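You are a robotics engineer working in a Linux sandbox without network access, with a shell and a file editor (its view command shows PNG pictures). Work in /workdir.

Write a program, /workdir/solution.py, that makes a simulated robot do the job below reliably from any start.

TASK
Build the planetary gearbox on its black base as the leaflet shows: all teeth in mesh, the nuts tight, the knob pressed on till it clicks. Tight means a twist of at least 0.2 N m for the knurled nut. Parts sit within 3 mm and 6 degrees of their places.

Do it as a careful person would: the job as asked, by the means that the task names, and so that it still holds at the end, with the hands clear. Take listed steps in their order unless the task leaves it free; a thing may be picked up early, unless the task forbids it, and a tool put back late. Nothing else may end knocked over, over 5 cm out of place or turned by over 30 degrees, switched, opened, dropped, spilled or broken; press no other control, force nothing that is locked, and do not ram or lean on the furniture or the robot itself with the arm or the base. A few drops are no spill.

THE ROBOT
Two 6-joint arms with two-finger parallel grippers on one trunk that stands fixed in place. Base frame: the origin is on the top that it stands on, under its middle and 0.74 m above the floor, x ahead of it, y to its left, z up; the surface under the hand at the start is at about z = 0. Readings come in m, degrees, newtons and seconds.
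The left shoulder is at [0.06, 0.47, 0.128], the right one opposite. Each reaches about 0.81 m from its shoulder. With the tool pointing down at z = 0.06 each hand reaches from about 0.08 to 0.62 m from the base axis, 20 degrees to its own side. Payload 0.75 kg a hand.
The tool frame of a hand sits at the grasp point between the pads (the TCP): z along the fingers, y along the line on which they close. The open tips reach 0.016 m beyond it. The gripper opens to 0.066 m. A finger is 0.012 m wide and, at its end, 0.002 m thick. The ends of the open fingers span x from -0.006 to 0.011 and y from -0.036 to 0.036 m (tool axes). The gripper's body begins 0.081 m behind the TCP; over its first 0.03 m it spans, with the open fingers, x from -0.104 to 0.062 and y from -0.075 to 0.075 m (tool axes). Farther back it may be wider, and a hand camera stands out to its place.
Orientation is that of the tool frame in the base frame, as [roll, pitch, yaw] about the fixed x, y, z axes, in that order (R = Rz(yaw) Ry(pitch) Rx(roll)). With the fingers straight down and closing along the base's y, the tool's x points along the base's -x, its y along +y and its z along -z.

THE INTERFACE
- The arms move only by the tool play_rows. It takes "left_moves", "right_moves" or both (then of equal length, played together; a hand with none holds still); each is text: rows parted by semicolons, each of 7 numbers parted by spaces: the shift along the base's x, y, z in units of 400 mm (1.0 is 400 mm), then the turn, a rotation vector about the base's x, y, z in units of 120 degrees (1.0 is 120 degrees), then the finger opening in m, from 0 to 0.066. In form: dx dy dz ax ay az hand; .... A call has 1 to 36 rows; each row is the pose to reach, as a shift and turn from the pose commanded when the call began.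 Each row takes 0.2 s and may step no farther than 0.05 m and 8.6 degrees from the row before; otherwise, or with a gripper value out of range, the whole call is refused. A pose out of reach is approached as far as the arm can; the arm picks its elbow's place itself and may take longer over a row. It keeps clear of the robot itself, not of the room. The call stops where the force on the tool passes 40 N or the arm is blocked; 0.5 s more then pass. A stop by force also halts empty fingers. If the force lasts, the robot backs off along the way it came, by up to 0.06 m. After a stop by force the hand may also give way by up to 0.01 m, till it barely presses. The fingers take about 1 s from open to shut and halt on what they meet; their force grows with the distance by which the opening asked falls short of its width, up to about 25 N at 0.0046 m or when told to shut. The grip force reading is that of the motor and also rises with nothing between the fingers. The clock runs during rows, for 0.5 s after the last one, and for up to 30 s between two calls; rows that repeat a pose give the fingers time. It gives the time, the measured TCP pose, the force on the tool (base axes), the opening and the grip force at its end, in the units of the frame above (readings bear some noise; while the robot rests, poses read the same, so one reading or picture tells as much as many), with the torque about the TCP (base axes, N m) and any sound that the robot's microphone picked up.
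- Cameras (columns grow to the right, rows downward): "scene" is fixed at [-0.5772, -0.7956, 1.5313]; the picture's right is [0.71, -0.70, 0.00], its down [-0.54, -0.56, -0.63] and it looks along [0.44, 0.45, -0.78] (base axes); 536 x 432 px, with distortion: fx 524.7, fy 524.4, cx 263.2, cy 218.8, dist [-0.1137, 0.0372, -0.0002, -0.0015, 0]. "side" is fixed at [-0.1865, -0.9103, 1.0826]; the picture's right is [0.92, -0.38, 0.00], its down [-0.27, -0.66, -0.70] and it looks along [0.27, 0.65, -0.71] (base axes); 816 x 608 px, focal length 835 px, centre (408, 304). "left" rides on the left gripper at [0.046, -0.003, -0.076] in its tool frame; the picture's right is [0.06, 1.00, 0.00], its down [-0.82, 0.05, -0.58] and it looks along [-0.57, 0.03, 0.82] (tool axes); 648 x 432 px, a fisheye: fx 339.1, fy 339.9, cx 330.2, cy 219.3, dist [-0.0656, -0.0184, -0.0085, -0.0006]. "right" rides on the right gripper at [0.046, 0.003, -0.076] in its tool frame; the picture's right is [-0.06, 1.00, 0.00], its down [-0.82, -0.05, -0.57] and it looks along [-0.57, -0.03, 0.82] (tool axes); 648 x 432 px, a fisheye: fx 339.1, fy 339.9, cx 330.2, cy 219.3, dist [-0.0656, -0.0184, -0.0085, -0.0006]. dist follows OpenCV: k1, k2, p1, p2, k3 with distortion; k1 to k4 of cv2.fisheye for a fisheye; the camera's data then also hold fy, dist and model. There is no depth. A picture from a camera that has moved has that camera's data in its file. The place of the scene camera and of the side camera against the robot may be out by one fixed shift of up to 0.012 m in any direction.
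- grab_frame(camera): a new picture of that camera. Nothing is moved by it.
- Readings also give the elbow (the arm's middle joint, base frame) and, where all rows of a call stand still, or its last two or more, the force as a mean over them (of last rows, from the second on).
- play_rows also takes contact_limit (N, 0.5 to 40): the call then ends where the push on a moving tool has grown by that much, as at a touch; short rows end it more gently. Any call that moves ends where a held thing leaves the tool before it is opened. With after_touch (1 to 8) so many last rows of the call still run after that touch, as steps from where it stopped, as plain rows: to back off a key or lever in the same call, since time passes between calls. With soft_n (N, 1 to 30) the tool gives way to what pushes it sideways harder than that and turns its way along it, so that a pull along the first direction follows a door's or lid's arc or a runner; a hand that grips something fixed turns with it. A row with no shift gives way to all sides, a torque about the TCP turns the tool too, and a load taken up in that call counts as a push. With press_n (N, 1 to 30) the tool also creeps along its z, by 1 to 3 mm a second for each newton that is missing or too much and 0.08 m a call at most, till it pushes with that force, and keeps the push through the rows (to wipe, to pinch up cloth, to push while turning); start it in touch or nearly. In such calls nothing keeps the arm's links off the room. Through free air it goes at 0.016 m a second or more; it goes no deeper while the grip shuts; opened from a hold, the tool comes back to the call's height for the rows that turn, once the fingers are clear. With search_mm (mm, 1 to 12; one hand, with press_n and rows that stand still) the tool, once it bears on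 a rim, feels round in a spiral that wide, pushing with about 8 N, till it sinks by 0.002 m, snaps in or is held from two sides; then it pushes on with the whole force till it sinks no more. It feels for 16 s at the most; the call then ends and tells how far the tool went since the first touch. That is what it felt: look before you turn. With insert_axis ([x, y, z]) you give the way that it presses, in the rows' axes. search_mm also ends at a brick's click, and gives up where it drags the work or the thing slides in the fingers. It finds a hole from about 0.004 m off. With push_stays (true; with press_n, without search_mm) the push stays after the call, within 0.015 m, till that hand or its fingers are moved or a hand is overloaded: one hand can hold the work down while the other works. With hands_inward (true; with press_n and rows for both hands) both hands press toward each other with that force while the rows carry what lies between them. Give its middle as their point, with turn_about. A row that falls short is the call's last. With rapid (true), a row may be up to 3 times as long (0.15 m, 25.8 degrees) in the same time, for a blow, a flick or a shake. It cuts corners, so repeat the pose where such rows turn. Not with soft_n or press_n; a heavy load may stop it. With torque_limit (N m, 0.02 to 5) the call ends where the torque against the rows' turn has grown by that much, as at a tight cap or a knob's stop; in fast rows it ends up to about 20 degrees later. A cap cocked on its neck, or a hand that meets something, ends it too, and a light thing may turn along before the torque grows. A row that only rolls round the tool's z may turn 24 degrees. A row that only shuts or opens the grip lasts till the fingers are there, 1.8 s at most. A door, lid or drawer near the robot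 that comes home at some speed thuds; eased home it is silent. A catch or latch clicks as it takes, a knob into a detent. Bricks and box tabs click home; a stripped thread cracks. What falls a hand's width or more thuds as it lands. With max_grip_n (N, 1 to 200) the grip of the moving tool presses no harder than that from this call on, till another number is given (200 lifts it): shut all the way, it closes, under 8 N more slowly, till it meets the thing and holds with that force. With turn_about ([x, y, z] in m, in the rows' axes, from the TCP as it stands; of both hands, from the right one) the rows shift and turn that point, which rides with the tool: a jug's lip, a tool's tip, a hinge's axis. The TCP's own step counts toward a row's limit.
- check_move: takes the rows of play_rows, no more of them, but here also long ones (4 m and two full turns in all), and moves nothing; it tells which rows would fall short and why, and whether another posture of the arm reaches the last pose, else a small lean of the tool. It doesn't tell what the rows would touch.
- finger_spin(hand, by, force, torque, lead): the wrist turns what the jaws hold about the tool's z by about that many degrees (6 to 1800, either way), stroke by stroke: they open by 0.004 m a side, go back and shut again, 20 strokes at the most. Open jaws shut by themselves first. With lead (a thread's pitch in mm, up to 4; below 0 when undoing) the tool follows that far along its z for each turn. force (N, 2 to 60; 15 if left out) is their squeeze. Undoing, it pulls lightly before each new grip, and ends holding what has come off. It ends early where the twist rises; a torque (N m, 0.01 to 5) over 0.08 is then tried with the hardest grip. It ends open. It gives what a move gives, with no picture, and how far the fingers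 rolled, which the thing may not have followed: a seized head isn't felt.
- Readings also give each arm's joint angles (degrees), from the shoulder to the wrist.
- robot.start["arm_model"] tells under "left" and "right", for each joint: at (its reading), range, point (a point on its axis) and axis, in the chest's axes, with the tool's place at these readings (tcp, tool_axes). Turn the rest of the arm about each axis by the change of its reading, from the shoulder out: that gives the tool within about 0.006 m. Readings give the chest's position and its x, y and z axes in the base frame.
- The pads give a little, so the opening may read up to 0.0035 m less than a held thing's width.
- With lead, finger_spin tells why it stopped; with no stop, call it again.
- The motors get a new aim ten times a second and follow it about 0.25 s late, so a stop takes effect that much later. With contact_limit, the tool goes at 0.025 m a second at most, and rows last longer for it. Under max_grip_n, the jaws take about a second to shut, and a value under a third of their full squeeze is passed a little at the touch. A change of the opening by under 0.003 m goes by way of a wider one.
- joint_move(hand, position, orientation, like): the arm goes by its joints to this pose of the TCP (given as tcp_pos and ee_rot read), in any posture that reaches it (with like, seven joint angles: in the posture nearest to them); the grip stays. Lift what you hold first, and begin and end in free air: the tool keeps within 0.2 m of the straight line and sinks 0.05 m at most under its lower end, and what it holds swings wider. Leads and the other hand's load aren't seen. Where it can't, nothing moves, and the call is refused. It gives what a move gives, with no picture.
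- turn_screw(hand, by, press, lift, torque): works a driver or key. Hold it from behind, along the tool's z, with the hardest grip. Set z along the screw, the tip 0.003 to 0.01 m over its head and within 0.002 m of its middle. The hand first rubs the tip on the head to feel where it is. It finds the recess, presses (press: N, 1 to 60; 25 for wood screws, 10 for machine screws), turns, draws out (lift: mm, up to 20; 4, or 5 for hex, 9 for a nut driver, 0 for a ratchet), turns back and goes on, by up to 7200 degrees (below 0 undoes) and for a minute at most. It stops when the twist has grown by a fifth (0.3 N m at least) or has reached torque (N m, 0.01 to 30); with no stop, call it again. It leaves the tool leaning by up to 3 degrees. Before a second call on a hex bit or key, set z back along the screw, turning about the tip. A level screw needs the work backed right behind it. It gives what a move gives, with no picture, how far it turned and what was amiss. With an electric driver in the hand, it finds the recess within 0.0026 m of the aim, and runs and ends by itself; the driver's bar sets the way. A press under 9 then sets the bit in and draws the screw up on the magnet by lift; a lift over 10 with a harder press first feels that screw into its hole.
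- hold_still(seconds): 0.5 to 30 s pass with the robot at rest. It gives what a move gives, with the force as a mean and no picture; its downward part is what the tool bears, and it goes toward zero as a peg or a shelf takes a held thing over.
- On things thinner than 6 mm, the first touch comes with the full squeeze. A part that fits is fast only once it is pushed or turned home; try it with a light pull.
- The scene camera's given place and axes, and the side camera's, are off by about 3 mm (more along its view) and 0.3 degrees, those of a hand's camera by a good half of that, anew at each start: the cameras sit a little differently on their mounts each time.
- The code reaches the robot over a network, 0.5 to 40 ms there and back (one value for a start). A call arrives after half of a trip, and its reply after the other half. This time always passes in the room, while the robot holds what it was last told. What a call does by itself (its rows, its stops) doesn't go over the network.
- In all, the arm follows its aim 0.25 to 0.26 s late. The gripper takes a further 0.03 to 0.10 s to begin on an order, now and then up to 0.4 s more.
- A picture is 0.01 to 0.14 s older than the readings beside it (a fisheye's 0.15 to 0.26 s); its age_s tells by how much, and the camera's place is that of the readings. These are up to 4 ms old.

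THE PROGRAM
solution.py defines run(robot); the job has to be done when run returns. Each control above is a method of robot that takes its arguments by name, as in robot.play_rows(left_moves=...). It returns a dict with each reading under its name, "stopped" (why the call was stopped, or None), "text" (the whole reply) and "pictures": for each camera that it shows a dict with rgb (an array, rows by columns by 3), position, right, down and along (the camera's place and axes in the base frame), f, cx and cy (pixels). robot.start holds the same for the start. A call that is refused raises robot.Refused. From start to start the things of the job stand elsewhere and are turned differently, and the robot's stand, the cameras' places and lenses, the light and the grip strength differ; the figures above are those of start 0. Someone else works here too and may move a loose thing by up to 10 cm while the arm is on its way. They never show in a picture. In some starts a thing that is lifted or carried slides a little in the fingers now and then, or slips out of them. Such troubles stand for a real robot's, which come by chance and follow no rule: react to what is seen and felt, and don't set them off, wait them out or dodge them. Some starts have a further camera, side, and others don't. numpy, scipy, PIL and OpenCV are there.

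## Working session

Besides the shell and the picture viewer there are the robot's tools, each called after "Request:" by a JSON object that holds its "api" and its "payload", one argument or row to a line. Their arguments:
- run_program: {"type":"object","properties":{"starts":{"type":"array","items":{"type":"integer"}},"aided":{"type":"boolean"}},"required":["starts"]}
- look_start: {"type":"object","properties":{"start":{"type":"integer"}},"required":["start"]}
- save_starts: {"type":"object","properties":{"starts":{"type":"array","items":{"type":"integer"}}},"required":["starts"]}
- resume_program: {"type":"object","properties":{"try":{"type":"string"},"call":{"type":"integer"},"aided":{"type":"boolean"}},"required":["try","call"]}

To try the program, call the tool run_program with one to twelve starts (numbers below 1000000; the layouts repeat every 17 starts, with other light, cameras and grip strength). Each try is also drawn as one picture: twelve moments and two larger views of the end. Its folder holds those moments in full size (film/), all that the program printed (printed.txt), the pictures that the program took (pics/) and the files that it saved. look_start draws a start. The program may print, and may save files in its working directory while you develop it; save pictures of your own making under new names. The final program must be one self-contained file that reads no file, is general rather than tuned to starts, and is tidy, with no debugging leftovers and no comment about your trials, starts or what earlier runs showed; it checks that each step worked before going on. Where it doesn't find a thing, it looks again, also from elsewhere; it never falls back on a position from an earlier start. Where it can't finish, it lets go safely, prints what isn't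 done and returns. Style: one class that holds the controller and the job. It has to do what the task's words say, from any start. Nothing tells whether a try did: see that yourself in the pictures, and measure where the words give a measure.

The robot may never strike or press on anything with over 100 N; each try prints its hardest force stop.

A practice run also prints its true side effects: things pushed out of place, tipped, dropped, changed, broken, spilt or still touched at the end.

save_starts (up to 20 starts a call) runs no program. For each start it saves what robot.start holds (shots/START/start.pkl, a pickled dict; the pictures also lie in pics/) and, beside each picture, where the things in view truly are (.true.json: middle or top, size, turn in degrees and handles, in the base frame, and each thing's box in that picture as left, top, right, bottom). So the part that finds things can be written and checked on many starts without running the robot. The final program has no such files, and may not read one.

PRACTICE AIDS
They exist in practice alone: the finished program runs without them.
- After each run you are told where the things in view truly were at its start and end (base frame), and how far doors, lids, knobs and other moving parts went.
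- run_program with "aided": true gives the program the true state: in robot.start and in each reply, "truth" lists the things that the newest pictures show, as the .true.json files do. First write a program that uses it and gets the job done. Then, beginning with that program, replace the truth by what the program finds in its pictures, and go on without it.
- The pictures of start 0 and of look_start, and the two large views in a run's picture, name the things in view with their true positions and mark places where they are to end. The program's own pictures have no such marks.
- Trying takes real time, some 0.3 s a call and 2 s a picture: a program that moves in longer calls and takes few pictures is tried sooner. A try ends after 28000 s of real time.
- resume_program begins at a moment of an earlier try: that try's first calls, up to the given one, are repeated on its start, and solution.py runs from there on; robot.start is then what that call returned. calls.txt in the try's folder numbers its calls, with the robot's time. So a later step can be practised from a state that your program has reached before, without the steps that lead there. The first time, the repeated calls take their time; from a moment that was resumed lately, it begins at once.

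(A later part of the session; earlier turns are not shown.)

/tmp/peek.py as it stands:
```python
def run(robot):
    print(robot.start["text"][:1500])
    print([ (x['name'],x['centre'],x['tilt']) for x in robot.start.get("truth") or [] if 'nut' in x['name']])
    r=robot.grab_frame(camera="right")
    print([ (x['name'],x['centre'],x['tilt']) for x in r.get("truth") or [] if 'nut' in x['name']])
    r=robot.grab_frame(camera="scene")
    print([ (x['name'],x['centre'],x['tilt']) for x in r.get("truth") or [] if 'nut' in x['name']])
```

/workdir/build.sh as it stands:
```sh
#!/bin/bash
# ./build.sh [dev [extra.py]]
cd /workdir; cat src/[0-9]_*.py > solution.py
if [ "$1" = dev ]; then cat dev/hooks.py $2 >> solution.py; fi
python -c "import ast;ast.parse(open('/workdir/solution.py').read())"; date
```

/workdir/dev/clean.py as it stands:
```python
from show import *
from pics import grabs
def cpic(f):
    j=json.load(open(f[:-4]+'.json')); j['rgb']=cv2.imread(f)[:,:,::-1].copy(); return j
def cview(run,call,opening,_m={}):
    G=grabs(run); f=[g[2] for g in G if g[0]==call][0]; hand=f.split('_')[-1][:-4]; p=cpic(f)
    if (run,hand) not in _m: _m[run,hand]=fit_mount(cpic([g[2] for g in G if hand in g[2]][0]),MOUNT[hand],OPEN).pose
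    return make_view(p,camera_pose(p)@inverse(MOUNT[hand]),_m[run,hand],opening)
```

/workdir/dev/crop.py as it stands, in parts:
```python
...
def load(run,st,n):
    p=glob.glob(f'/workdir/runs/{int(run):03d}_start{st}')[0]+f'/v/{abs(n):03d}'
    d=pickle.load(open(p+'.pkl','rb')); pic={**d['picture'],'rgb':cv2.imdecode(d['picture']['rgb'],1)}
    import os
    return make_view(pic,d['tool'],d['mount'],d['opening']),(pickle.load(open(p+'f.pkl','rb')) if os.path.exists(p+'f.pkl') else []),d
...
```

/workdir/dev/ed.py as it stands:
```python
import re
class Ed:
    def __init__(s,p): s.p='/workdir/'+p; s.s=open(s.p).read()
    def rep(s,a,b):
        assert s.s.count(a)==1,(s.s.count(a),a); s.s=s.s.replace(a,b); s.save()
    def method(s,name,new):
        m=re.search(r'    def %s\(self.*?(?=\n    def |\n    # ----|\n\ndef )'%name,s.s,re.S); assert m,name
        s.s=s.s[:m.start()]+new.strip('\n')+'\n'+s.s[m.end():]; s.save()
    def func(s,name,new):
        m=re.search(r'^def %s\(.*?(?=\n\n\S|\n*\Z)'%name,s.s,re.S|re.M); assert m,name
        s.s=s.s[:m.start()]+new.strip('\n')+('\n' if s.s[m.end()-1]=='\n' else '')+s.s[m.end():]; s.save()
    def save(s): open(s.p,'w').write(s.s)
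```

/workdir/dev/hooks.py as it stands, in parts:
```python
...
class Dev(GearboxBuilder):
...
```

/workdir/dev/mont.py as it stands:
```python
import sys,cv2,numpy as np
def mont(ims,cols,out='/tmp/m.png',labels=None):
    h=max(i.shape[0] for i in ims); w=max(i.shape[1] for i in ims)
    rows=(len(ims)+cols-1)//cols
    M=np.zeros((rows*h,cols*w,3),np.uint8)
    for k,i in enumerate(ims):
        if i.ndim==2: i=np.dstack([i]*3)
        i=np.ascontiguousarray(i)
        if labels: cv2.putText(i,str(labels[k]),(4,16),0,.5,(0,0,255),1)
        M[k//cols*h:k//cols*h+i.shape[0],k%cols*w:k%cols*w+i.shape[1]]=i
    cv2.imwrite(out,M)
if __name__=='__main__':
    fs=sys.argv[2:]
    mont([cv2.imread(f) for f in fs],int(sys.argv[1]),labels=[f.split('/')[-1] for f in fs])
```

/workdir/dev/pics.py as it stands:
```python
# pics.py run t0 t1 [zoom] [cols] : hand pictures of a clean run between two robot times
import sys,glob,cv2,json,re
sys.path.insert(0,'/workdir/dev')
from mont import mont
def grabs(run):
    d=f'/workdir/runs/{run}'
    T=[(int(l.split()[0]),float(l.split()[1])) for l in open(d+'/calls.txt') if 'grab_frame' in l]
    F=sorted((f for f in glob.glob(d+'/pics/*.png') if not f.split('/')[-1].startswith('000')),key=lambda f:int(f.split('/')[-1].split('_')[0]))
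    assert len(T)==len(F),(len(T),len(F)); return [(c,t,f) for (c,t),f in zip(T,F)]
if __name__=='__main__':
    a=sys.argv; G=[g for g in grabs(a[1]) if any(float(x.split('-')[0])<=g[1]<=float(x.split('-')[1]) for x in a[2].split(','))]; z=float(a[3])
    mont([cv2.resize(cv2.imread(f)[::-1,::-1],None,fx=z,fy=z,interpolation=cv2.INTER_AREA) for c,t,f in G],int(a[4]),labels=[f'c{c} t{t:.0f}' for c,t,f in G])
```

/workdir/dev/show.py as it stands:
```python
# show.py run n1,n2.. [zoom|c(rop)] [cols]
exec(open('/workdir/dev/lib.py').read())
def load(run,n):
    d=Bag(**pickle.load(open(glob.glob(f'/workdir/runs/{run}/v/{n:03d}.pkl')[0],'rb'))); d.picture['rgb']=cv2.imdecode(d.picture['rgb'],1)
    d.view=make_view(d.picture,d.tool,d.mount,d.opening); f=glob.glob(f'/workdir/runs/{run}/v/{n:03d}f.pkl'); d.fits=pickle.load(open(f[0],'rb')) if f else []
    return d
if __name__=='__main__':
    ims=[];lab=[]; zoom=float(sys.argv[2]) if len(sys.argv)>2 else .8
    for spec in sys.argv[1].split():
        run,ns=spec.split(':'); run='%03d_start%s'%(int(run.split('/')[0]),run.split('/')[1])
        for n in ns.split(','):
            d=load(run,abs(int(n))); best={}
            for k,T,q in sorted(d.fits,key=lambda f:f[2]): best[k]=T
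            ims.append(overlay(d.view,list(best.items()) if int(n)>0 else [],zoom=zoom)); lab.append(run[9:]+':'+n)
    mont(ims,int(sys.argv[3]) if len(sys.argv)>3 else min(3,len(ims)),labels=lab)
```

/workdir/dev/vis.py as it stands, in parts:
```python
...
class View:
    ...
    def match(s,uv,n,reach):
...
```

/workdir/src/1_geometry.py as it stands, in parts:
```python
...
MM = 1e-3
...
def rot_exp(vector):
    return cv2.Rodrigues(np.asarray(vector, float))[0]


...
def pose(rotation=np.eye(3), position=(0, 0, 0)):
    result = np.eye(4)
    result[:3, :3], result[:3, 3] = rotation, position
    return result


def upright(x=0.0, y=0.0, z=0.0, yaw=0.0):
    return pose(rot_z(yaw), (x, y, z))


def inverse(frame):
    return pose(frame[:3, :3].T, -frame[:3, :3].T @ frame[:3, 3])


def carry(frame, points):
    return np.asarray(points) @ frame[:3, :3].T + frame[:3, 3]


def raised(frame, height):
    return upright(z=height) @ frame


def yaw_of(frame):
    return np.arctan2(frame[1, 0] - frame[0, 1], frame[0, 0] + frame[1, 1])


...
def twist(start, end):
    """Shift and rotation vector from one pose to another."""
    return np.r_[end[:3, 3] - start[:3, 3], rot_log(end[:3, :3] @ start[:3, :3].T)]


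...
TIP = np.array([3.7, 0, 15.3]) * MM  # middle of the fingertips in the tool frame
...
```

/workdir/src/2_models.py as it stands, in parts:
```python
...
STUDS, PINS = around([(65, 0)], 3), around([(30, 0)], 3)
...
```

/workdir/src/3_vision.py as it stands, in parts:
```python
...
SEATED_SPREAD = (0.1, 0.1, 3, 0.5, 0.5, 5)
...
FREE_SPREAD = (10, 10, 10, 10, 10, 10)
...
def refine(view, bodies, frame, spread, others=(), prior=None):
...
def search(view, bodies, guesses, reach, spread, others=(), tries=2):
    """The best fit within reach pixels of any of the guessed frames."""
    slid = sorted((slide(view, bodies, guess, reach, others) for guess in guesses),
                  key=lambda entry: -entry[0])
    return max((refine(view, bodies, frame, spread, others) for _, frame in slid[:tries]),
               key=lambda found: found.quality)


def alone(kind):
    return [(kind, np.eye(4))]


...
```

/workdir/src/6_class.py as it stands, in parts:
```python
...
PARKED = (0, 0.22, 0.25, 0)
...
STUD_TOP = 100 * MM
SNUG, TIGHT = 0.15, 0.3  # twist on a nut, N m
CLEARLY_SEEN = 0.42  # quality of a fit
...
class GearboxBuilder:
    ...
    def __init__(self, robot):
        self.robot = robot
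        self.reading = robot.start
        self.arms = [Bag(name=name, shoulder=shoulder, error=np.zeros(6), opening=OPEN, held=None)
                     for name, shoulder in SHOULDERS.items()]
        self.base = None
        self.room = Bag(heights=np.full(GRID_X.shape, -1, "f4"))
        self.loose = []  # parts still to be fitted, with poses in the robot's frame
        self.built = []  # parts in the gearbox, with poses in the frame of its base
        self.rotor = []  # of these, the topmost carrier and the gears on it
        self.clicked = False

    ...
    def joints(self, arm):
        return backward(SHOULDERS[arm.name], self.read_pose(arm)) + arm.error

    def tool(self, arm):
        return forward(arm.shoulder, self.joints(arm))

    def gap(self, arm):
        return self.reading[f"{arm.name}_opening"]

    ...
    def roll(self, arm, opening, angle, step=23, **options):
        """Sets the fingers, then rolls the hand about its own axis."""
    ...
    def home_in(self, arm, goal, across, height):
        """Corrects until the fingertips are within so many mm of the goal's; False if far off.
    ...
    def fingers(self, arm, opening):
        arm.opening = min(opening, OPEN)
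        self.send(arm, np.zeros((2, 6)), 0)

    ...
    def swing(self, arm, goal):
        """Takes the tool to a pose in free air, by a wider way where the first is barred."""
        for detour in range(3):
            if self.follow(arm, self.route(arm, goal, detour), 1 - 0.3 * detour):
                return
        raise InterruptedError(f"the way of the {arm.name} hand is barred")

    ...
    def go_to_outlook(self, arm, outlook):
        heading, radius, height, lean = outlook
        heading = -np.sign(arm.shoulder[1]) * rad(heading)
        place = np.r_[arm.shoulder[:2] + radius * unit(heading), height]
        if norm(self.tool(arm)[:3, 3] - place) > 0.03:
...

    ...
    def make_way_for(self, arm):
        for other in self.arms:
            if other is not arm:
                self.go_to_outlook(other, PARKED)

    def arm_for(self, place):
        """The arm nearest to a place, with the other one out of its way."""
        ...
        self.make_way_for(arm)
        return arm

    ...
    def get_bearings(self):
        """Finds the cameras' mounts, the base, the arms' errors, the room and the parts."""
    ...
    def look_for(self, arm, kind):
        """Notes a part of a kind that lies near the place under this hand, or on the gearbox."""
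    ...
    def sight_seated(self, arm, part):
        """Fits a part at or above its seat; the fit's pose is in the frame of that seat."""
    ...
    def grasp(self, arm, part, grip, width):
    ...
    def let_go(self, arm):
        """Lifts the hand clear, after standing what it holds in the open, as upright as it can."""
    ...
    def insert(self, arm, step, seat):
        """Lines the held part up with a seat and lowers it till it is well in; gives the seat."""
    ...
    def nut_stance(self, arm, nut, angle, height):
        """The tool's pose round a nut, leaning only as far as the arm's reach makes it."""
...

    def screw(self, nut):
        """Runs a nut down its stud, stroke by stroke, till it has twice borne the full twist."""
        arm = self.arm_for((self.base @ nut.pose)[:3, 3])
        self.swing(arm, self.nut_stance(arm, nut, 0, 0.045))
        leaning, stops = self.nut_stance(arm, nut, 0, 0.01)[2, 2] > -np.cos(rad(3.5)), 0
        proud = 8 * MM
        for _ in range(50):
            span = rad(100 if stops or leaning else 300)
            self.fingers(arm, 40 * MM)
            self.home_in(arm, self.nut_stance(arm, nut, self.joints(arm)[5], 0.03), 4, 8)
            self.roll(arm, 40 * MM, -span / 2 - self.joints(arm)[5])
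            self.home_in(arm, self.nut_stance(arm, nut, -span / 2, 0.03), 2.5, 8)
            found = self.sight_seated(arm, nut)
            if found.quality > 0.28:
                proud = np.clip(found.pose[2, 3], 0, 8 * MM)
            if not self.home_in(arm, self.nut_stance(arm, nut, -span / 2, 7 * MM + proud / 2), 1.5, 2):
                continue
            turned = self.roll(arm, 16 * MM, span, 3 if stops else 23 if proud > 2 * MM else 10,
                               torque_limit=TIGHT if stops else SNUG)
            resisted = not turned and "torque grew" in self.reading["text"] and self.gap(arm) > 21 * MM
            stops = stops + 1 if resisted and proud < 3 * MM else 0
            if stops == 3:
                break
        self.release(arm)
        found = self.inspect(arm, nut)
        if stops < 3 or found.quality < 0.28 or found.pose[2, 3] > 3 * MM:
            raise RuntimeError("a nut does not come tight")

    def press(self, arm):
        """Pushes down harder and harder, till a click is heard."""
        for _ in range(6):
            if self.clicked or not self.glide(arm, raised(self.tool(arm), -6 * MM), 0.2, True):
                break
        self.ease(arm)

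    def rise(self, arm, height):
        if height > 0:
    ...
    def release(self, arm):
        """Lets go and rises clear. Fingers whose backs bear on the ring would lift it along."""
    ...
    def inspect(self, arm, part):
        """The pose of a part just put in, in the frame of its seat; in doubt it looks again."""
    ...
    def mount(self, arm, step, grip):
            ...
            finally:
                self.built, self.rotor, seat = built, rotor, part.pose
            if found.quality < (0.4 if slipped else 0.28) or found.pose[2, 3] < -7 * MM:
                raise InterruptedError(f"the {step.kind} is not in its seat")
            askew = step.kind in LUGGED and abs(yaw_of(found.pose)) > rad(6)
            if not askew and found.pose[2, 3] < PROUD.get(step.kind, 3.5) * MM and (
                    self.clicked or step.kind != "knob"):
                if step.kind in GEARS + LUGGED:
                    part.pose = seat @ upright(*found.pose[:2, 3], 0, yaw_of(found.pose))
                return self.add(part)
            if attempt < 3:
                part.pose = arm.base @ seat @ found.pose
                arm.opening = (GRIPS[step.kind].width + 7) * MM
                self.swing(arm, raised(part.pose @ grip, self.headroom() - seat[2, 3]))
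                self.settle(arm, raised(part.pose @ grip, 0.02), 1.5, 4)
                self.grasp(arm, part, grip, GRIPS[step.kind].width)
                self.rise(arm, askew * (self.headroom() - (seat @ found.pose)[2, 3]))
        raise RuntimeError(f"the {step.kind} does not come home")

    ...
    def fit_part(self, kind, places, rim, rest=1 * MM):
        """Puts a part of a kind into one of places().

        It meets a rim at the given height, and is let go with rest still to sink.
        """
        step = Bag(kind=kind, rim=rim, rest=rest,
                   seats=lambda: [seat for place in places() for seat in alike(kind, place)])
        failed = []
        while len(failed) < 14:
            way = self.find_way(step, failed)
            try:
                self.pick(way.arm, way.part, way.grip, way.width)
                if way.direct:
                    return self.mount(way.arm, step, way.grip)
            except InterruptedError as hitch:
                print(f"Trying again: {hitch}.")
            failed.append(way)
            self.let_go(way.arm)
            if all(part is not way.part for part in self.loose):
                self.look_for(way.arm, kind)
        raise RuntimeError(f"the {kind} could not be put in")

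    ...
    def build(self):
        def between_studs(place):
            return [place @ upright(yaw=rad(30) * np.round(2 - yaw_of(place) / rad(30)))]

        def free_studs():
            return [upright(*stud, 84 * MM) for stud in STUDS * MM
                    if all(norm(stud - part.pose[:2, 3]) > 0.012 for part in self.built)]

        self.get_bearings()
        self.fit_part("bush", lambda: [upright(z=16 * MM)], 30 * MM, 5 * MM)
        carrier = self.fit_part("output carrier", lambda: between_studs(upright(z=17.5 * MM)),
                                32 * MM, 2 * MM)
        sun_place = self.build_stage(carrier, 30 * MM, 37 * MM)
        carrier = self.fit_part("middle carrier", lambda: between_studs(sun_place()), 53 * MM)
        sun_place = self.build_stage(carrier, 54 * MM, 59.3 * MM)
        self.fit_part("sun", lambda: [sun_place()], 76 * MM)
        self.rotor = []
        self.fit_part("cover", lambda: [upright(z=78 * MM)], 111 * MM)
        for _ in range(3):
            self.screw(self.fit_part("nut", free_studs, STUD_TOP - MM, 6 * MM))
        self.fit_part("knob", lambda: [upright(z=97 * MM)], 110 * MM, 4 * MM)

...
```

Request:
{"api": "resume_program", "payload": {
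  "try": "030_start110",
  "call": 728,
  "aided": true
}}

```text
start 110: the program ran to its end; ended at 981 s after 2 calls; force stops 0; side effects: pg nut1 is still touched; picture: runs/031_start110/film.png
truly, at the start (base frame, m): bronze bush middle [0.176, -0.014, 0.008], turned -45.0 degrees; output carrier middle [0.068, 0.156, 0.017], turned -41.0 degrees; middle carrier middle [0.357, -0.188, 0.019], turned -97.0 degrees; planet gear middle [0.209, 0.182, 0.008], turned -155.0 degrees; planet gear middle [0.287, 0.1, 0.008], turned 116.0 degrees; planet gear middle [0.189, 0.281, 0.008], turned 176.0 degrees; planet gear middle [0.203, -0.413, 0.008], turned -101.0 degrees; planet gear middle [0.076, -0.32, 0.008], turned 70.0 degrees; planet gear middle [0.191, -0.207, 0.008], turned -171.0 degrees; ring gear middle [0.392, 0.366, 0.012], turned -62.0 degrees; ring gear middle [0.377, -0.341, 0.012], turned -61.0 degrees; sun gear middle [0.273, -0.158, 0.026], turned -11.0 degrees; gearbox cover middle [0.462, 0.177, 0.009], turned 6.0 degrees; knurled nut middle [0.484, -0.043, 0.008], turned 131.0 degrees; knurled nut middle [0.484, 0.055, 0.008], turned 14.0 degrees; knurled nut middle [0.514, -0.305, 0.008], turned -31.0 degrees
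truly, at the end (base frame, m): bronze bush middle [0.348, -0.05, 0.024], turned -90.0 degrees; output carrier middle [0.341, -0.049, 0.035], turned 177.0 degrees; middle carrier middle [0.35, -0.057, 0.055], turned -74.0 degrees; planet gear middle [0.368, -0.028, 0.067], turned -49.0 degrees; planet gear middle [0.364, -0.024, 0.045], turned 112.0 degrees; planet gear middle [0.319, -0.043, 0.067], turned 41.0 degrees; planet gear middle [0.318, -0.048, 0.045], turned -130.0 degrees; planet gear middle [0.356, -0.079, 0.067], turned -77.0 degrees; planet gear middle [0.362, -0.077, 0.045], turned -98.0 degrees; ring gear middle [0.357, -0.05, 0.067], turned -90.0 degrees; ring gear middle [0.343, -0.041, 0.042], turned 30.0 degrees; sun gear middle [0.348, -0.05, 0.084], turned 7.0 degrees; gearbox cover middle [0.339, -0.036, 0.087], turned 30.0 degrees; knurled nut middle [0.484, -0.043, 0.008], turned 131.0 degrees; knurled nut middle [0.412, -0.047, 0.106], turned 57.0 degrees; knurled nut middle [0.315, 0.006, 0.092], turned 28.0 degrees
t: 981.1
left_tcp_pos: [0.2815, 0.4692, 0.2563]
left_ee_rot: [-179.8, 2.5, 176.7]
left_force: [3.9, 0.4, 0.1]
left_wrist_torque: [0.0, -0.09, 0.01]
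left_opening: 0.0662
left_grasp_force: 0.0
left_joint angles: [-0.1, -27.4, 0.0, 110.9, 0.3, 94.1, -3.4]
left_elbow: [-0.0223, 0.4723, 0.4228]
right_tcp_pos: [0.4132, -0.0508, 0.1121]
right_ee_rot: [178.9, 1.4, 79.4]
right_force: [5.9, 5.6, 1.5]
right_wrist_torque: [-0.02, -0.05, -0.01]
right_opening: 0.0233
right_grasp_force: 32.6
right_joint angles: [50.5, 43.8, 0.0, 44.6, -1.7, 92.3, 151.0]
right_elbow: [0.2211, -0.276, 0.3019]
right joints allow a turn about the tool's z of: [20.0, -320.0]
chest position: [0.0001, -0.0002, 0.1281]
chest axes: [[1.0, 0.0, 0.0], [0.0, 1.0, 0.0], [0.0, 0.0, 1.0]]
[('knurled nut', [0.484, -0.043, 0.008], 0), ('knurled nut', [0.412, -0.047, 0.106], 0), ('knurled nut', [0.315, 0.006, 0.092], 0)]
[('knurled nut', [0.484, -0.043, 0.008], 0), ('knurled nut', [0.412, -0.047, 0.106], 0), ('knurled nut', [0.315, 0.006, 0.092], 0)]
[('knurled nut', [0.484, -0.043, 0.008], 0), ('knurled nut', [0.412, -0.047, 0.106], 0), ('knurled nut', [0.315, 0.006, 0.092], 0)]
```

```bash
cd /workdir && cp solution.py /tmp/peek.py && ./build.sh
```

```text
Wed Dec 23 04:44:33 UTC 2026
```

```bash
cd /workdir && ls runs/031_start110/pics/; python -c "
import cv2,glob
f=sorted(glob.glob('runs/031_start110/pics/*right.png'))[-1]
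cv2.imwrite('/tmp/m.png',cv2.resize(cv2.imread(f)[::-1,::-1][120:400,170:470],None,fx=2.5,fy=2.5,interpolation=cv2.INTER_CUBIC))"; grep -h -A14 "^ *screw" runs/02[3-6]_*/dev.txt | grep -E "screw|=roll 300|=roll 100|sight_seated" | awk '/screw/{printf "\n"; next} /sight_seated/{match($0,/\[[^]]*\]r/); s=substr($0,RSTART,RLENGTH); split(s,a," "); printf "%s ", a[3]; next} {printf "(%s z%s g%s) ", $2,$6,$12}' | sed 's/\]r*//g' | head -70
```

```text
785_right.json
785_right.png
786_scene.json
786_scene.png

7.3 6.9 6.1 
7.3 5.9 5.0 
7.4 6.4 5.4 
7.1 6.7 5.4 
6.6 5.7 4.5 
6.7 5.5 4.6 
7.0 6.0 4.8 
7.2 5.8 5.3 
7.4 6.5 5.2 
5.6 4.4 3.5 
6.5 5.6 4.4 
7.7 6.6 5.6 
5.9 5.7 3.8 
7.6 6.9 6.6 
7.8 6.4 5.5 
7.6 6.8 5.6 
6.3 5.1 4.0 
6.6 5.5 4.5 
5.0 4.8 3.6 
7.0 6.0 5.0 
7.3 6.4 5.3 
6.3 5.1 4.5 
6.5 5.7 4.6 
6.8 5.6 4.5 
6.0 5.3 4.9 
7.0 7.2 5.9 
5.8 4.7 4.0 
```

View /tmp/m.png

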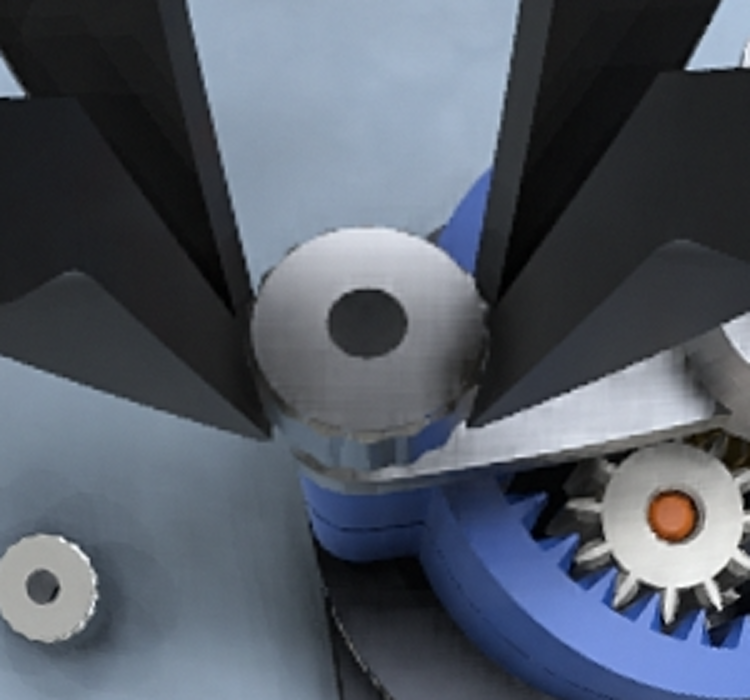

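```bash
cd /workdir/dev && cat > t_roll.py <<'E'
from clean import *
import re
for f in sorted(glob.glob('/workdir/runs/0[123][0-9]_*/dev.txt')):
    run=f.split('/')[-2]; L=open(f).read().split('\n'); row=[]; rows=[]
    if int(run[:3])<int(sys.argv[1]): continue
    for l in L:
        if re.match(r'\s*screw',l): row=[]; rows.append(row); n=None
        m=re.search(r'=sight_seated\S* #(\d+) q(\S+)/\S+ \[(.*?)\]',l)
        if m: n=int(m[1]); proud=np.clip(float(m[3].split()[2]),0,8)
        m=re.search(r'=roll\S* (300|100) (\w+) \[(.*?)\]',l)
        if m and rows and n and len(row)<4:
            d=pickle.load(open(f'/workdir/runs/{run}/v/{n:03d}.pkl','rb')); p=np.array(m[3].split(),float)*MM
            z=carry(inverse(d['arm'].base),p)[2]*1e3-15.3-84
            row.append('%s%+.1f'%('' if row else d['hand'][0]+'%.0f:'%(100*norm((p-d['arm'].shoulder)[:2])),z-7-proud/2))
    if rows: print(run,' | '.join(' '.join(r) for r in rows))
E
python t_roll.py 17; python - <<'E'
import sys; sys.path.insert(0,'/workdir/dev')
from clean import *
for c in 723,735,746:
    print(cview('030_start110',c,.04).tool[:3,3])
E
```

```text
017_start1  | 
017_start10  |  | 
017_start13  | 
017_start2  | 
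017_start3  | 
017_start4  | 
017_start6  | 
017_start7  | 
019_start11  |  | 
019_start12  |  | 
019_start13  |  | 
019_start14  |  | 
019_start15  |  | 
019_start18  |  | 
019_start23  |  | 
019_start3  |  | 
019_start5  |  | 
019_start8  |  | 
021_start11  |  | 
021_start15  | 
021_start16  |  | 
021_start18  |  | 
021_start23  |  | 
021_start9  |  | 
023_start1 r53:-1.2 -1.2 -2.1 -2.8 | l55:+0.1 +0.5 +0.8 -0.9 | l44:-1.3 +0.0 +0.2 -3.2
023_start36 r45:+0.4 -1.2 -1.2 +1.5 | l53:+0.2 -2.3 -0.8 +0.0
023_start41 r44:-3.0 -1.6 -2.1 -3.3 | l52:+0.3 -2.2 -0.9 -2.0 | r54:+3.5 -0.5 +1.1 +5.8
023_start44 r42:-1.4 -1.0 +0.2 -2.0 | r52:-0.7 +0.8 -1.7 -0.9 | l50:+1.4 -0.1 -0.7 +0.0
023_start6 l48:-3.5 -3.5 -0.3 -1.8 | r49:-0.6 +0.4 +0.3 -2.5 | l58:+2.6 -0.1 -0.8 +0.2
025_start14 r46:-2.5 -2.2 -1.0 -1.7
026_start13 r44:-1.8 +0.3 -1.2 -0.3 | l53:-0.7 -0.2 -3.9 -2.0
026_start14 r46:+0.1 -2.2 -2.0 -3.1 | r56:-3.1 +1.1 +0.4 +4.0 | l46:-2.4 -2.7 -1.4 -2.8
026_start2 l53:-0.7 -3.7 +0.8 -0.3 | r44:-2.5 -0.2 +0.4 -1.7
026_start3 r44:-1.5 -2.1 -1.1 -0.2 | l53:-0.6 -2.2 -1.6 -1.5 | r55:+1.8 -0.8 +2.2 +0.7
026_start8 l52:-0.9 -0.1 -0.9 +0.2 | r45:-0.2 +0.9 -1.5 -2.2
[ 0.41 -0.05  0.13]
[ 0.41 -0.05  0.13]
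[ 0.41 -0.05  0.13]
```

```bash
cd /workdir && cat > /tmp/e4.py <<'E'
import sys; sys.path.insert(0,'dev')
from ed import Ed
e=Ed('src/6_class.py')
e.method('screw','''    def screw(self, nut):
        """Runs a nut down its stud, stroke by stroke, till it has twice borne the full twist.

        The strokes are short till the thread has caught: a long one may lift a loose nut off.
        """
        arm = self.arm_for((self.base @ nut.pose)[:3, 3])
        self.swing(arm, self.nut_stance(arm, nut, 0, 0.045))
        leaning = self.nut_stance(arm, nut, 0, 0.01)[2, 2] > -np.cos(rad(3.5))
        proud, at_first, caught, stops = 8 * MM, 0, False, 0
        for _ in range(50):
            span = rad(300 if caught and not stops and not leaning else 100)
            self.fingers(arm, 40 * MM)
            self.home_in(arm, self.nut_stance(arm, nut, self.joints(arm)[5], 0.03), 4, 8)
            self.roll(arm, 40 * MM, -span / 2 - self.joints(arm)[5])
            self.home_in(arm, self.nut_stance(arm, nut, -span / 2, 0.03), 2.5, 8)
            found = self.sight_seated(arm, nut)
            if found.quality > 0.28:
                proud = np.clip(found.pose[2, 3], 0, 8 * MM)
                at_first = at_first or proud
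                caught |= proud < at_first - 0.7 * MM
            if not self.home_in(arm, self.nut_stance(arm, nut, -span / 2, 7 * MM + proud / 2), 1.5, 2):
                continue
            turned = self.roll(arm, 16 * MM, span, 3 if stops else 23 if proud > 2 * MM else 10,
                               torque_limit=TIGHT if stops else SNUG)
            gripped = self.gap(arm) > 21 * MM
            if not gripped and found.quality < CLEARLY_SEEN:
                raise InterruptedError("the nut has come off its stud")
            resisted = gripped and not turned and "torque grew" in self.reading["text"]
            stops = stops + 1 if resisted and proud < 3 * MM else 0
            if stops == 3:
                break
        self.release(arm)
        found = self.inspect(arm, nut)
        if stops < 3 or found.quality < 0.28 or found.pose[2, 3] > 3 * MM:
            raise RuntimeError("a nut does not come tight")
''')
e.rep('''                    part.pose = seat @ upright(*found.pose[:2, 3], 0, yaw_of(found.pose))
''','''                    part.pose = seat @ upright(*found.pose[:2, 3], 0, yaw_of(found.pose))
                if step.kind == "nut":
                    self.screw(part)
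''')
e.rep('''            self.screw(self.fit_part("nut", free_studs, STUD_TOP - MM, 6 * MM))''','''            self.fit_part("nut", free_studs, STUD_TOP - MM, 6 * MM)''')
e.rep('''            self.let_go(way.arm)
            if all(part is not way.part for part in self.loose):
                self.look_for(way.arm, kind)''','''            self.let_go(self.busy)
            if all(part is not way.part for part in self.loose):
                self.look_for(self.busy, kind)''')
e.rep('''                self.go_to_outlook(other, PARKED)
''','''                self.go_to_outlook(other, PARKED)
        self.busy = arm
''')
e.rep('''        self.base = None
''','''        self.busy = self.arms[0]  # the arm that is at work; the other one is parked
        self.base = None
''')
E
python /tmp/e4.py; grep -h "=roll" runs/0[12]*/dev.txt | grep -E "=roll\S* (300|100) " | sed 's/.*gap \([0-9.]*\).*/\1/' | sort -n | awk '{printf "%d\n",$1}' | uniq -c | tr '\n' ' '; python - <<'E'
import sys; sys.path.insert(0,'/workdir/dev')
from pics import *
for run in '030_start109','030_start115','030_start107':
    print(run,' '.join('%d:%.0f:%s%.0f'%(c,t,f.split('_')[-1][0],json.load(open(f[:-4]+'.json'))['position'][2]*100) for c,t,f in grabs(run) if json.load(open(f[:-4]+'.json'))['position'][2]<.125))
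E
```

```text
      6 15       8 16       1 17       3 18       1 19       1 21      60 22     572 23     125 24      20 25      10 40 030_start109 64:85:r10 87:110:r12 101:130:l11 147:196:l10 180:244:r10 210:283:r10 245:330:r10 308:408:r11 403:521:r10 432:563:l11 468:610:l11 505:657:l12 514:667:l9 551:715:r11 590:763:l11 627:814:r9 779:1043:r9 938:1278:r9 988:1340:r9 1154:1587:r12
030_start115 59:80:l12 65:86:l9 77:100:l12 82:105:l11 94:119:l11 129:165:r10 164:212:r10 197:254:r10 233:296:r10 262:331:r11 296:373:l10 330:423:r10 366:468:l12 373:475:l9 400:508:l11 403:511:l7 445:563:r12 482:614:l11 519:665:r9 659:873:r9 707:936:r9 845:1151:r9 1012:1403:r11
030_start107 59:81:l12 66:89:l8 93:129:l8 113:153:l11 126:174:r11 159:212:r11 194:262:r10 224:299:r10 259:340:r10 294:385:r11 328:428:l10 375:494:r10 414:544:l11 450:605:l12 456:612:l8 465:622:l12 497:667:r11 561:746:l9 603:801:r10 766:1051:r9 915:1288:l11 918:1291:l7 941:1326:l10 966:1371:l11 970:1375:l7 976:1382:l12 995:1415:l11 1180:1698:l9
```

```bash
cd /workdir && python - <<'E'
import re,glob
qs=[]
for f in sorted(glob.glob('runs/0[12]*/dev.txt')):
    q=None
    for l in open(f):
        m=re.search(r'=sight_seated\S* #(\d+) q(\S+)/\S+ \[(.*?)\]',l)
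        if m: q=m
        m=re.search(r'=roll\S* (300|100) (\w+) .*gap (\S+)',l)
        if m and q: qs.append(float(q[2]))
        if m and float(m[3])<21.5: print(f[5:-8],q and q.groups(),m.groups())
import numpy as np; print(np.percentile(qs,[0,2,5,10,25,50]))
E
python dev/pics.py 030_start109 1275-1345 0.45 5; cp /tmp/m.png /tmp/m1.png; python dev/pics.py 030_start115 870-940 0.45 5; cp /tmp/m.png /tmp/m2.png;  python dev/pics.py 030_start107 80-145 0.45 5; python -c "
import cv2,numpy as np
cv2.imwrite('/tmp/m.png',np.vstack([cv2.imread(f) for f in ('/tmp/m1.png','/tmp/m2.png','/tmp/m.png')]))"
```

```text
015_start0 None ('300', 'False', '17.0')
015_start0 None ('300', 'True', '16.1')
015_start0 None ('300', 'False', '19.1')
017_start1 None ('300', 'False', '16.7')
017_start1 None ('300', 'False', '16.5')
017_start1 None ('300', 'True', '16.0')
017_start1 None ('300', 'False', '15.9')
017_start1 None ('300', 'True', '15.7')
017_start1 None ('300', 'False', '15.5')
019_start15 None ('300', 'False', '18.7')
019_start15 None ('300', 'False', '18.6')
019_start15 None ('300', 'False', '15.5')
019_start18 None ('300', 'True', '16.1')
019_start18 None ('300', 'False', '18.6')
019_start18 None ('300', 'False', '15.8')
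019_start18 None ('300', 'False', '16.6')
019_start18 None ('300', 'False', '16.2')
019_start18 None ('300', 'False', '15.5')
019_start23 None ('300', 'False', '16.1')
[0.34   0.3762 0.4    0.43   0.48   0.54  ]
```

View /tmp/m.png

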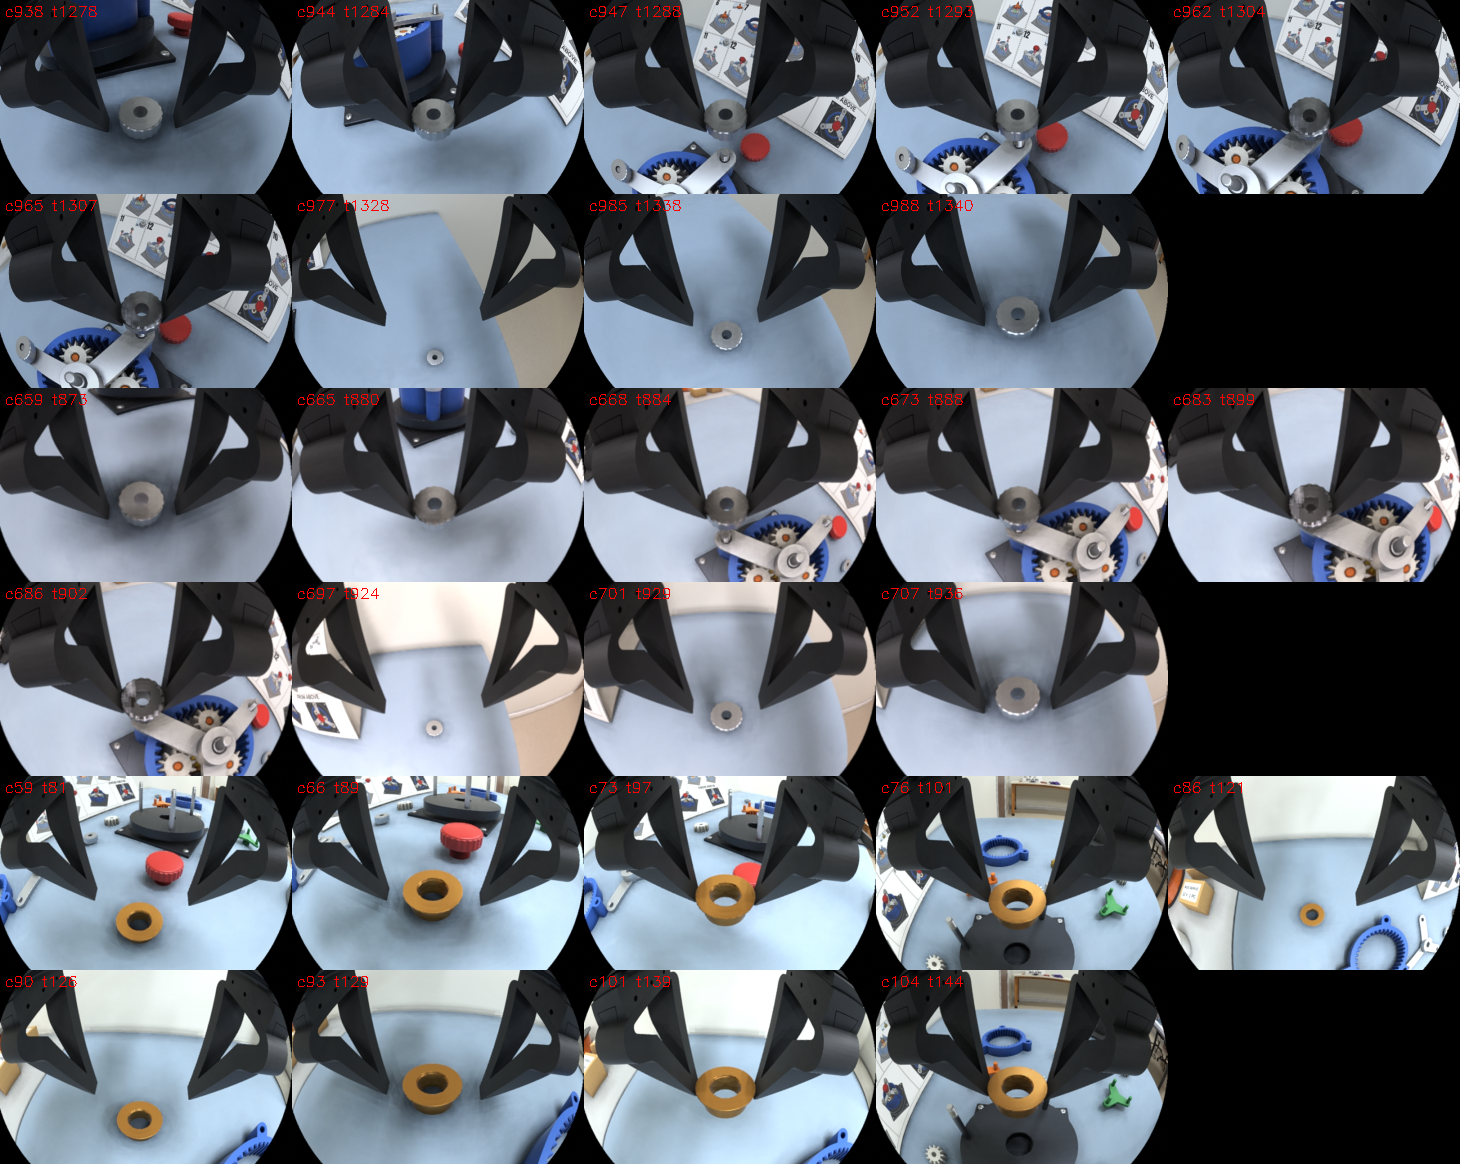

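```bash
cd /workdir/dev && cat > t_x.py <<'E'
from clean import *
run='030_start110'; out=[]
stack=alone('base')+[('ring',upright(z=.03)),('ring',upright(z=.054)),('cover',upright(z=.078))]
B=None
for c,t,f in grabs(run):
    if not (985<t<1300): continue
    v=cview(run,c,.04)
    fb=search(v,stack,[B] if B is not None else [pose(rot_exp(rad([a,b,g])),(.348,-.05,z*MM)) for a in (-3,0,3) for b in (-3,0,3) for g in (-3,0,3) for z in (-8,0,8,16)],60,FREE_SPREAD,tries=6); fb=refine(v,stack,fb.pose,FREE_SPREAD); B=fb.pose
    st=min(STUDS*MM,key=lambda s:norm(carry(fb.pose,np.r_[s,.1])-carry(v.tool,TIP)))
    seat=fb.pose@upright(*st,.084)
    s=max((refine(v,alone('nut'),raised(seat,z*MM),SEATED_SPREAD) for z in (0,4,8,12,16)),key=lambda f:f.quality)
    out.append('%.2f/%.0f'%(s.quality,(inverse(seat)@s.pose)[2,3]*1e3))
print(*out)
import re
out=[]
for f in sorted(glob.glob('/workdir/runs/02[1-6]_*/dev.txt')):
    run=f.split('/')[-2]; L=open(f).read().split('\n')
    for i,l in enumerate(L):
        if re.match(r'\s*insert t=\S+ c=\S+ \w+ nut',l):
            d=load(run,int(re.search(r'#(\d+)',L[i+1])[1])); B=[x for x in d.fits if x[0]=='base'][0][1]; v=d.view
            free=[s for s in STUDS*MM if all(norm(s-p.pose[:2,3])>.012 for p in d.built)]
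            for st in free:
                seat=B@upright(*st,.084); s=max((refine(v,alone('nut'),raised(seat,z*MM),SEATED_SPREAD,[('nut',v.tool@d.held.pose)]) for z in (0,4,8,12,16)),key=lambda f:f.quality)
                if s.quality>.15: out.append('%.2f/%.0f'%(s.quality,(inverse(seat)@s.pose)[2,3]*1e3))
print(*out)
E
python t_x.py
```

```text
0.15/16 0.15/-1 0.19/-1 0.15/3 0.14/3 0.18/-1 0.15/3 0.16/14 0.16/-1 0.19/-1 0.16/-1 0.15/3 0.13/16 0.16/-1 0.15/-1 0.14/-1 0.16/-1
0.19/17 0.20/-1 0.26/-4 0.23/19 0.67/5 0.49/5 0.46/4 0.47/5 0.42/4 0.40/6 0.47/5 0.44/6 0.50/6 0.45/6 0.18/18 0.23/5 0.25/-1 0.22/-0 0.18/7 0.23/4 0.33/2 0.24/-1 0.24/7 0.21/-2 0.19/-2 0.17/2 0.16/15 0.28/-1 0.18/0 0.17/-3 0.18/16 0.20/-3 0.17/-3 0.25/-3 0.17/-2 0.17/-2 0.22/-0 0.15/-2 0.19/4 0.17/-4 0.22/1 0.17/16 0.20/6 0.16/12 0.19/-4
```

```bash
cd /workdir && sed -i 's/if not gripped and found.quality < CLEARLY_SEEN:/if not gripped and found.quality < 0.33:/' src/6_class.py && cat > /tmp/x_nut.py <<'E'
_screw0=Dev.screw
def _screw(s,nut,_n=[0]):
    _n[0]+=1
    if _n[0]==1:
        arm=s.arm_for((s.base@nut.pose)[:3,3]); s.swing(arm,s.nut_stance(arm,nut,0,.045)); s.fingers(arm,.04); s.sight_seated(arm,nut)
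        part=Bag(kind='nut',pose=raised(arm.base@nut.pose,.006)); s.grasp(arm,part,inverse(part.pose)@s.nut_stance(arm,nut,0,.012),26); s.let_go(arm)
    return _screw0(s,nut)
Dev.screw=_screw
def _main(d):
    d.get_bearings()
    for z in .03,.054: d.fit_part("ring", lambda: [upright(z=z)], STUD_TOP)
    d.fit_part("cover", lambda: [upright(z=78 * MM)], 111 * MM)
    for _ in range(3):
        d.fit_part("nut", lambda: [upright(*stud, 84 * MM) for stud in STUDS * MM if all(norm(stud - part.pose[:2, 3]) > 0.012 for part in d.built)], STUD_TOP - MM, 6 * MM)
E
./build.sh dev /tmp/x_nut.py
```

```text
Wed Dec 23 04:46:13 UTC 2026
```

Request:
{"api": "run_program", "payload": {
  "starts": [110,41],
  "aided": true
}}

```text
start 110: the program ran to its end; ended at 1487 s after 980 calls; force stops 0; side effects: none; picture: runs/032_start110/film.png
truly, at the start (base frame, m): bronze bush middle [0.176, -0.014, 0.008], turned -45.0 degrees; output carrier middle [0.068, 0.156, 0.017], turned -41.0 degrees; middle carrier middle [0.357, -0.188, 0.019], turned -97.0 degrees; planet gear middle [0.209, 0.182, 0.008], turned -155.0 degrees; planet gear middle [0.287, 0.1, 0.008], turned 116.0 degrees; planet gear middle [0.189, 0.281, 0.008], turned 176.0 degrees; planet gear middle [0.203, -0.413, 0.008], turned -101.0 degrees; planet gear middle [0.076, -0.32, 0.008], turned 70.0 degrees; planet gear middle [0.191, -0.207, 0.008], turned -171.0 degrees; ring gear middle [0.392, 0.366, 0.012], turned -62.0 degrees; ring gear middle [0.377, -0.341, 0.012], turned -61.0 degrees; sun gear middle [0.273, -0.158, 0.026], turned -11.0 degrees; gearbox cover middle [0.462, 0.177, 0.009], turned 6.0 degrees; knurled nut middle [0.484, -0.043, 0.008], turned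 131.0 degrees; knurled nut middle [0.484, 0.055, 0.008], turned 14.0 degrees; knurled nut middle [0.514, -0.305, 0.008], turned -31.0 degrees
truly, at the end (base frame, m): bronze bush middle [0.176, -0.014, 0.008], turned -45.0 degrees; output carrier middle [0.068, 0.156, 0.017], turned -41.0 degrees; middle carrier middle [0.357, -0.188, 0.019], turned -97.0 degrees; planet gear middle [0.209, 0.182, 0.008], turned -155.0 degrees; planet gear middle [0.287, 0.1, 0.008], turned 116.0 degrees; planet gear middle [0.189, 0.281, 0.008], turned 176.0 degrees; planet gear middle [0.203, -0.413, 0.008], turned -101.0 degrees; planet gear middle [0.076, -0.32, 0.008], turned 70.0 degrees; planet gear middle [0.191, -0.207, 0.008], turned -171.0 degrees; ring gear middle [0.358, -0.05, 0.066], turned -90.0 degrees; ring gear middle [0.343, -0.042, 0.042], turned 30.0 degrees; sun gear middle [0.273, -0.158, 0.026], turned -11.0 degrees; gearbox cover middle [0.339, -0.036, 0.087], turned 30.0 degrees; knurled nut middle [0.316, -0.106, 0.092], turned 157.0 degrees; knurled nut middle [0.315, 0.006, 0.092], turned -56.0 degrees; knurled nut middle [0.414, 0.108, 0.008], turned 112.0 degrees
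Trying again: the nut has come off its stud.
Trying again: the nut is not where it was.
Trying again: the nut has moved.
Trying again: the nut is not where it was.
Trying again: the nut has moved.
Trying again: the nut has moved.
Trying again: the nut has moved.
^^^^
  File "solution.py", line 1802, in fit_part
    raise RuntimeError(f"the {kind} could not be put in")
RuntimeError: the nut could not be put in

built 5 real 1517 cpu 323

start 41: the program ran to its end; ended at 1427 s after 1027 calls; force stops 1, the hardest at 40 N; side effects: none; picture: runs/032_start41/film.png
truly, at the start (base frame, m): bronze bush middle [0.477, -0.149, 0.008], turned -130.0 degrees; output carrier middle [0.337, 0.222, 0.017], turned -85.0 degrees; middle carrier middle [0.042, -0.237, 0.019], turned 139.0 degrees; planet gear middle [0.156, 0.339, 0.008], turned 132.0 degrees; planet gear middle [0.22, -0.038, 0.008], turned -98.0 degrees; planet gear middle [0.358, 0.344, 0.008], turned 56.0 degrees; planet gear middle [0.466, 0.061, 0.008], turned -128.0 degrees; planet gear middle [0.213, -0.183, 0.008], turned -133.0 degrees; planet gear middle [0.195, -0.098, 0.008], turned 55.0 degrees; ring gear middle [0.066, 0.188, 0.012], turned 80.0 degrees; ring gear middle [0.317, -0.322, 0.012], turned -174.0 degrees; sun gear middle [0.148, -0.014, 0.026], turned -114.0 degrees; gearbox cover middle [0.459, 0.178, 0.009], turned 2.0 degrees; knurled nut middle [0.366, -0.182, 0.008], turned -101.0 degrees; knurled nut middle [0.562, -0.328, 0.008], turned -119.0 degrees; knurled nut middle [0.48, -0.295, 0.008], turned 104.0 degrees
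truly, at the end (base frame, m): bronze bush middle [0.477, -0.149, 0.008], turned -130.0 degrees; output carrier middle [0.337, 0.222, 0.017], turned -85.0 degrees; middle carrier middle [0.042, -0.237, 0.019], turned 139.0 degrees; planet gear middle [0.156, 0.339, 0.008], turned 132.0 degrees; planet gear middle [0.22, -0.038, 0.008], turned -98.0 degrees; planet gear middle [0.358, 0.344, 0.008], turned 56.0 degrees; planet gear middle [0.466, 0.061, 0.008], turned -128.0 degrees; planet gear middle [0.213, -0.183, 0.008], turned -133.0 degrees; planet gear middle [0.195, -0.098, 0.008], turned 55.0 degrees; ring gear middle [0.343, -0.058, 0.066], turned 150.0 degrees; ring gear middle [0.343, -0.058, 0.042], turned 150.0 degrees; sun gear middle [0.148, -0.014, 0.026], turned -114.0 degrees; gearbox cover middle [0.339, -0.064, 0.087], turned 150.0 degrees; knurled nut middle [0.316, -0.106, 0.092], turned -21.0 degrees; knurled nut middle [0.413, -0.05, 0.092], turned 32.0 degrees; knurled nut middle [0.315, 0.006, 0.092], turned 69.0 degrees
Trying again: the nut has come off its stud.
Trying again: the nut has moved.
Trying again: the nut has moved.
Trying again: the nut has moved.
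Trying again: the nut has moved.
Trying again: the nut has moved.
Trying again: the nut has moved.
Trying again: the nut has moved.
Trying again: the nut has moved.
Trying again: the nut has moved.
built 6 real 1391 cpu 219
```

```bash
cd /workdir && ./build.sh; cat > dev/nuts.py <<'E'
import re,glob,sys
for f in sorted(glob.glob(f'/workdir/runs/{sys.argv[1]}*/dev.txt')):
    print('\n'+f,end='')
    for l in open(f):
        if re.match(r'\s*screw',l): print('\n'+l.strip(),end=' ')
        if '!!INT' in l or '=look_for' in l: print(l.strip(),end=' ')
        m=re.search(r'=sight_seated\S* #(\d+) q(\S+)/\S+ \[(.*?)\]',l)
        if m: q=m
        m=re.search(r'=roll\S* (300|100) (\w+) .*gap (\S+)',l)
        if m and float(m[3])<30: print(f'{q[3].split()[2]}{"sL"[m[1]=="300"]}{"!"*(m[2]=="False")}',end=' ')
E
python dev/nuts.py 032; echo; python dev/t_roll.py 32
```

```text
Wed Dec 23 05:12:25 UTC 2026

/workdir/runs/032_start110/dev.txt
screw t=294 c=215 nut 8.4s !!INT screw 315.4 the nut has come off its stud =look_for[13] bu kn mi nu nu ou pl pl pl pl pl pl su 
screw t=411 c=283 nut 6.4s 6.4s 6.0s 5.8s 5.3s 4.6L 3.7L 2.7L 1.6L 0.8L -0.4L! -1.3s! -1.2s! !!INT pick 644.0 the nut is not where it was =look_for[12] bu kn mi nu ou pl pl pl pl pl pl su 
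screw t=738 c=492 nut 5.5s 5.2s 4.9s 4.7s 4.3L 2.9L 2.4L 1.0L 0.2L -0.9L! -1.2s! -1.1s! !!INT pick 1029.8 the nut has moved =look_for[3] bu kn mi nu@90? ou pl pl pl pl pl pl su !!INT pick 1091.5 the nut is not where it was =look_for[3] bu kn mi nu@90? ou pl pl pl pl pl pl su =look_for[3] bu kn mi nu ou pl pl pl pl pl pl su !!INT pick 1147.1 the nut has moved =look_for[3] bu kn mi nu@90? ou pl pl pl pl pl pl su =look_for[3] bu kn mi nu ou pl pl pl pl pl pl su !!INT pick 1256.2 the nut has moved =look_for[3] bu kn mi nu@90? ou pl pl pl pl pl pl su =look_for[3] bu kn mi nu ou pl pl pl pl pl pl su !!INT pick 1352.4 the nut has moved =look_for[3] bu kn mi nu@90? ou pl pl pl pl pl pl su =look_for[3] bu kn mi nu@50? ou pl pl pl pl pl pl su =look_for[3] bu kn mi nu ou pl pl pl pl pl pl su !!INT fit_part 1486.9 the nut could not be put in 
/workdir/runs/032_start41/dev.txt
screw t=333 c=255 nut 1.1s !!INT screw 347.0 the nut has come off its stud =look_for[13] bu kn mi nu nu ou pl pl pl pl pl pl su 
screw t=438 c=317 nut 6.9s 6.5s 6.1s 5.2L 4.1L 3.1L 2.0L 0.8L -0.2L -1.3L! -1.0s! -1.0s! 
screw t=708 c=510 nut 5.8s 5.6s 5.3s 5.0s 4.8L 3.8L 2.6L 1.2L 0.4L -0.5L! -0.4s! -0.8s! !!INT pick 983.2 the nut has moved !!INT pick 994.4 the nut has moved !!INT pick 1004.8 the nut has moved !!INT pick 1016.6 the nut has moved !!INT pick 1030.4 the nut has moved !!INT pick 1120.4 the nut has moved !!INT pick 1133.1 the nut has moved !!INT pick 1148.7 the nut has moved !!INT pick 1163.3 the nut has moved 
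screw t=1216 c=879 nut 6.3s 6.0s 5.6s 5.4s 3.9L 3.1L 2.2L 1.1L -0.3L -1.4L! -0.4s! -0.4s! 
032_start110 l53:+0.5 | l53:-2.0 -5.7 -3.6 -0.8 | r45:-0.4 -2.9 -1.7 -3.7
032_start41 l53:+0.2 | l53:-0.6 -0.6 -1.5 -1.6 | r44:+0.3 -1.0 +0.2 -1.9 | r55:-0.5 -0.1 -3.8 +2.8
```

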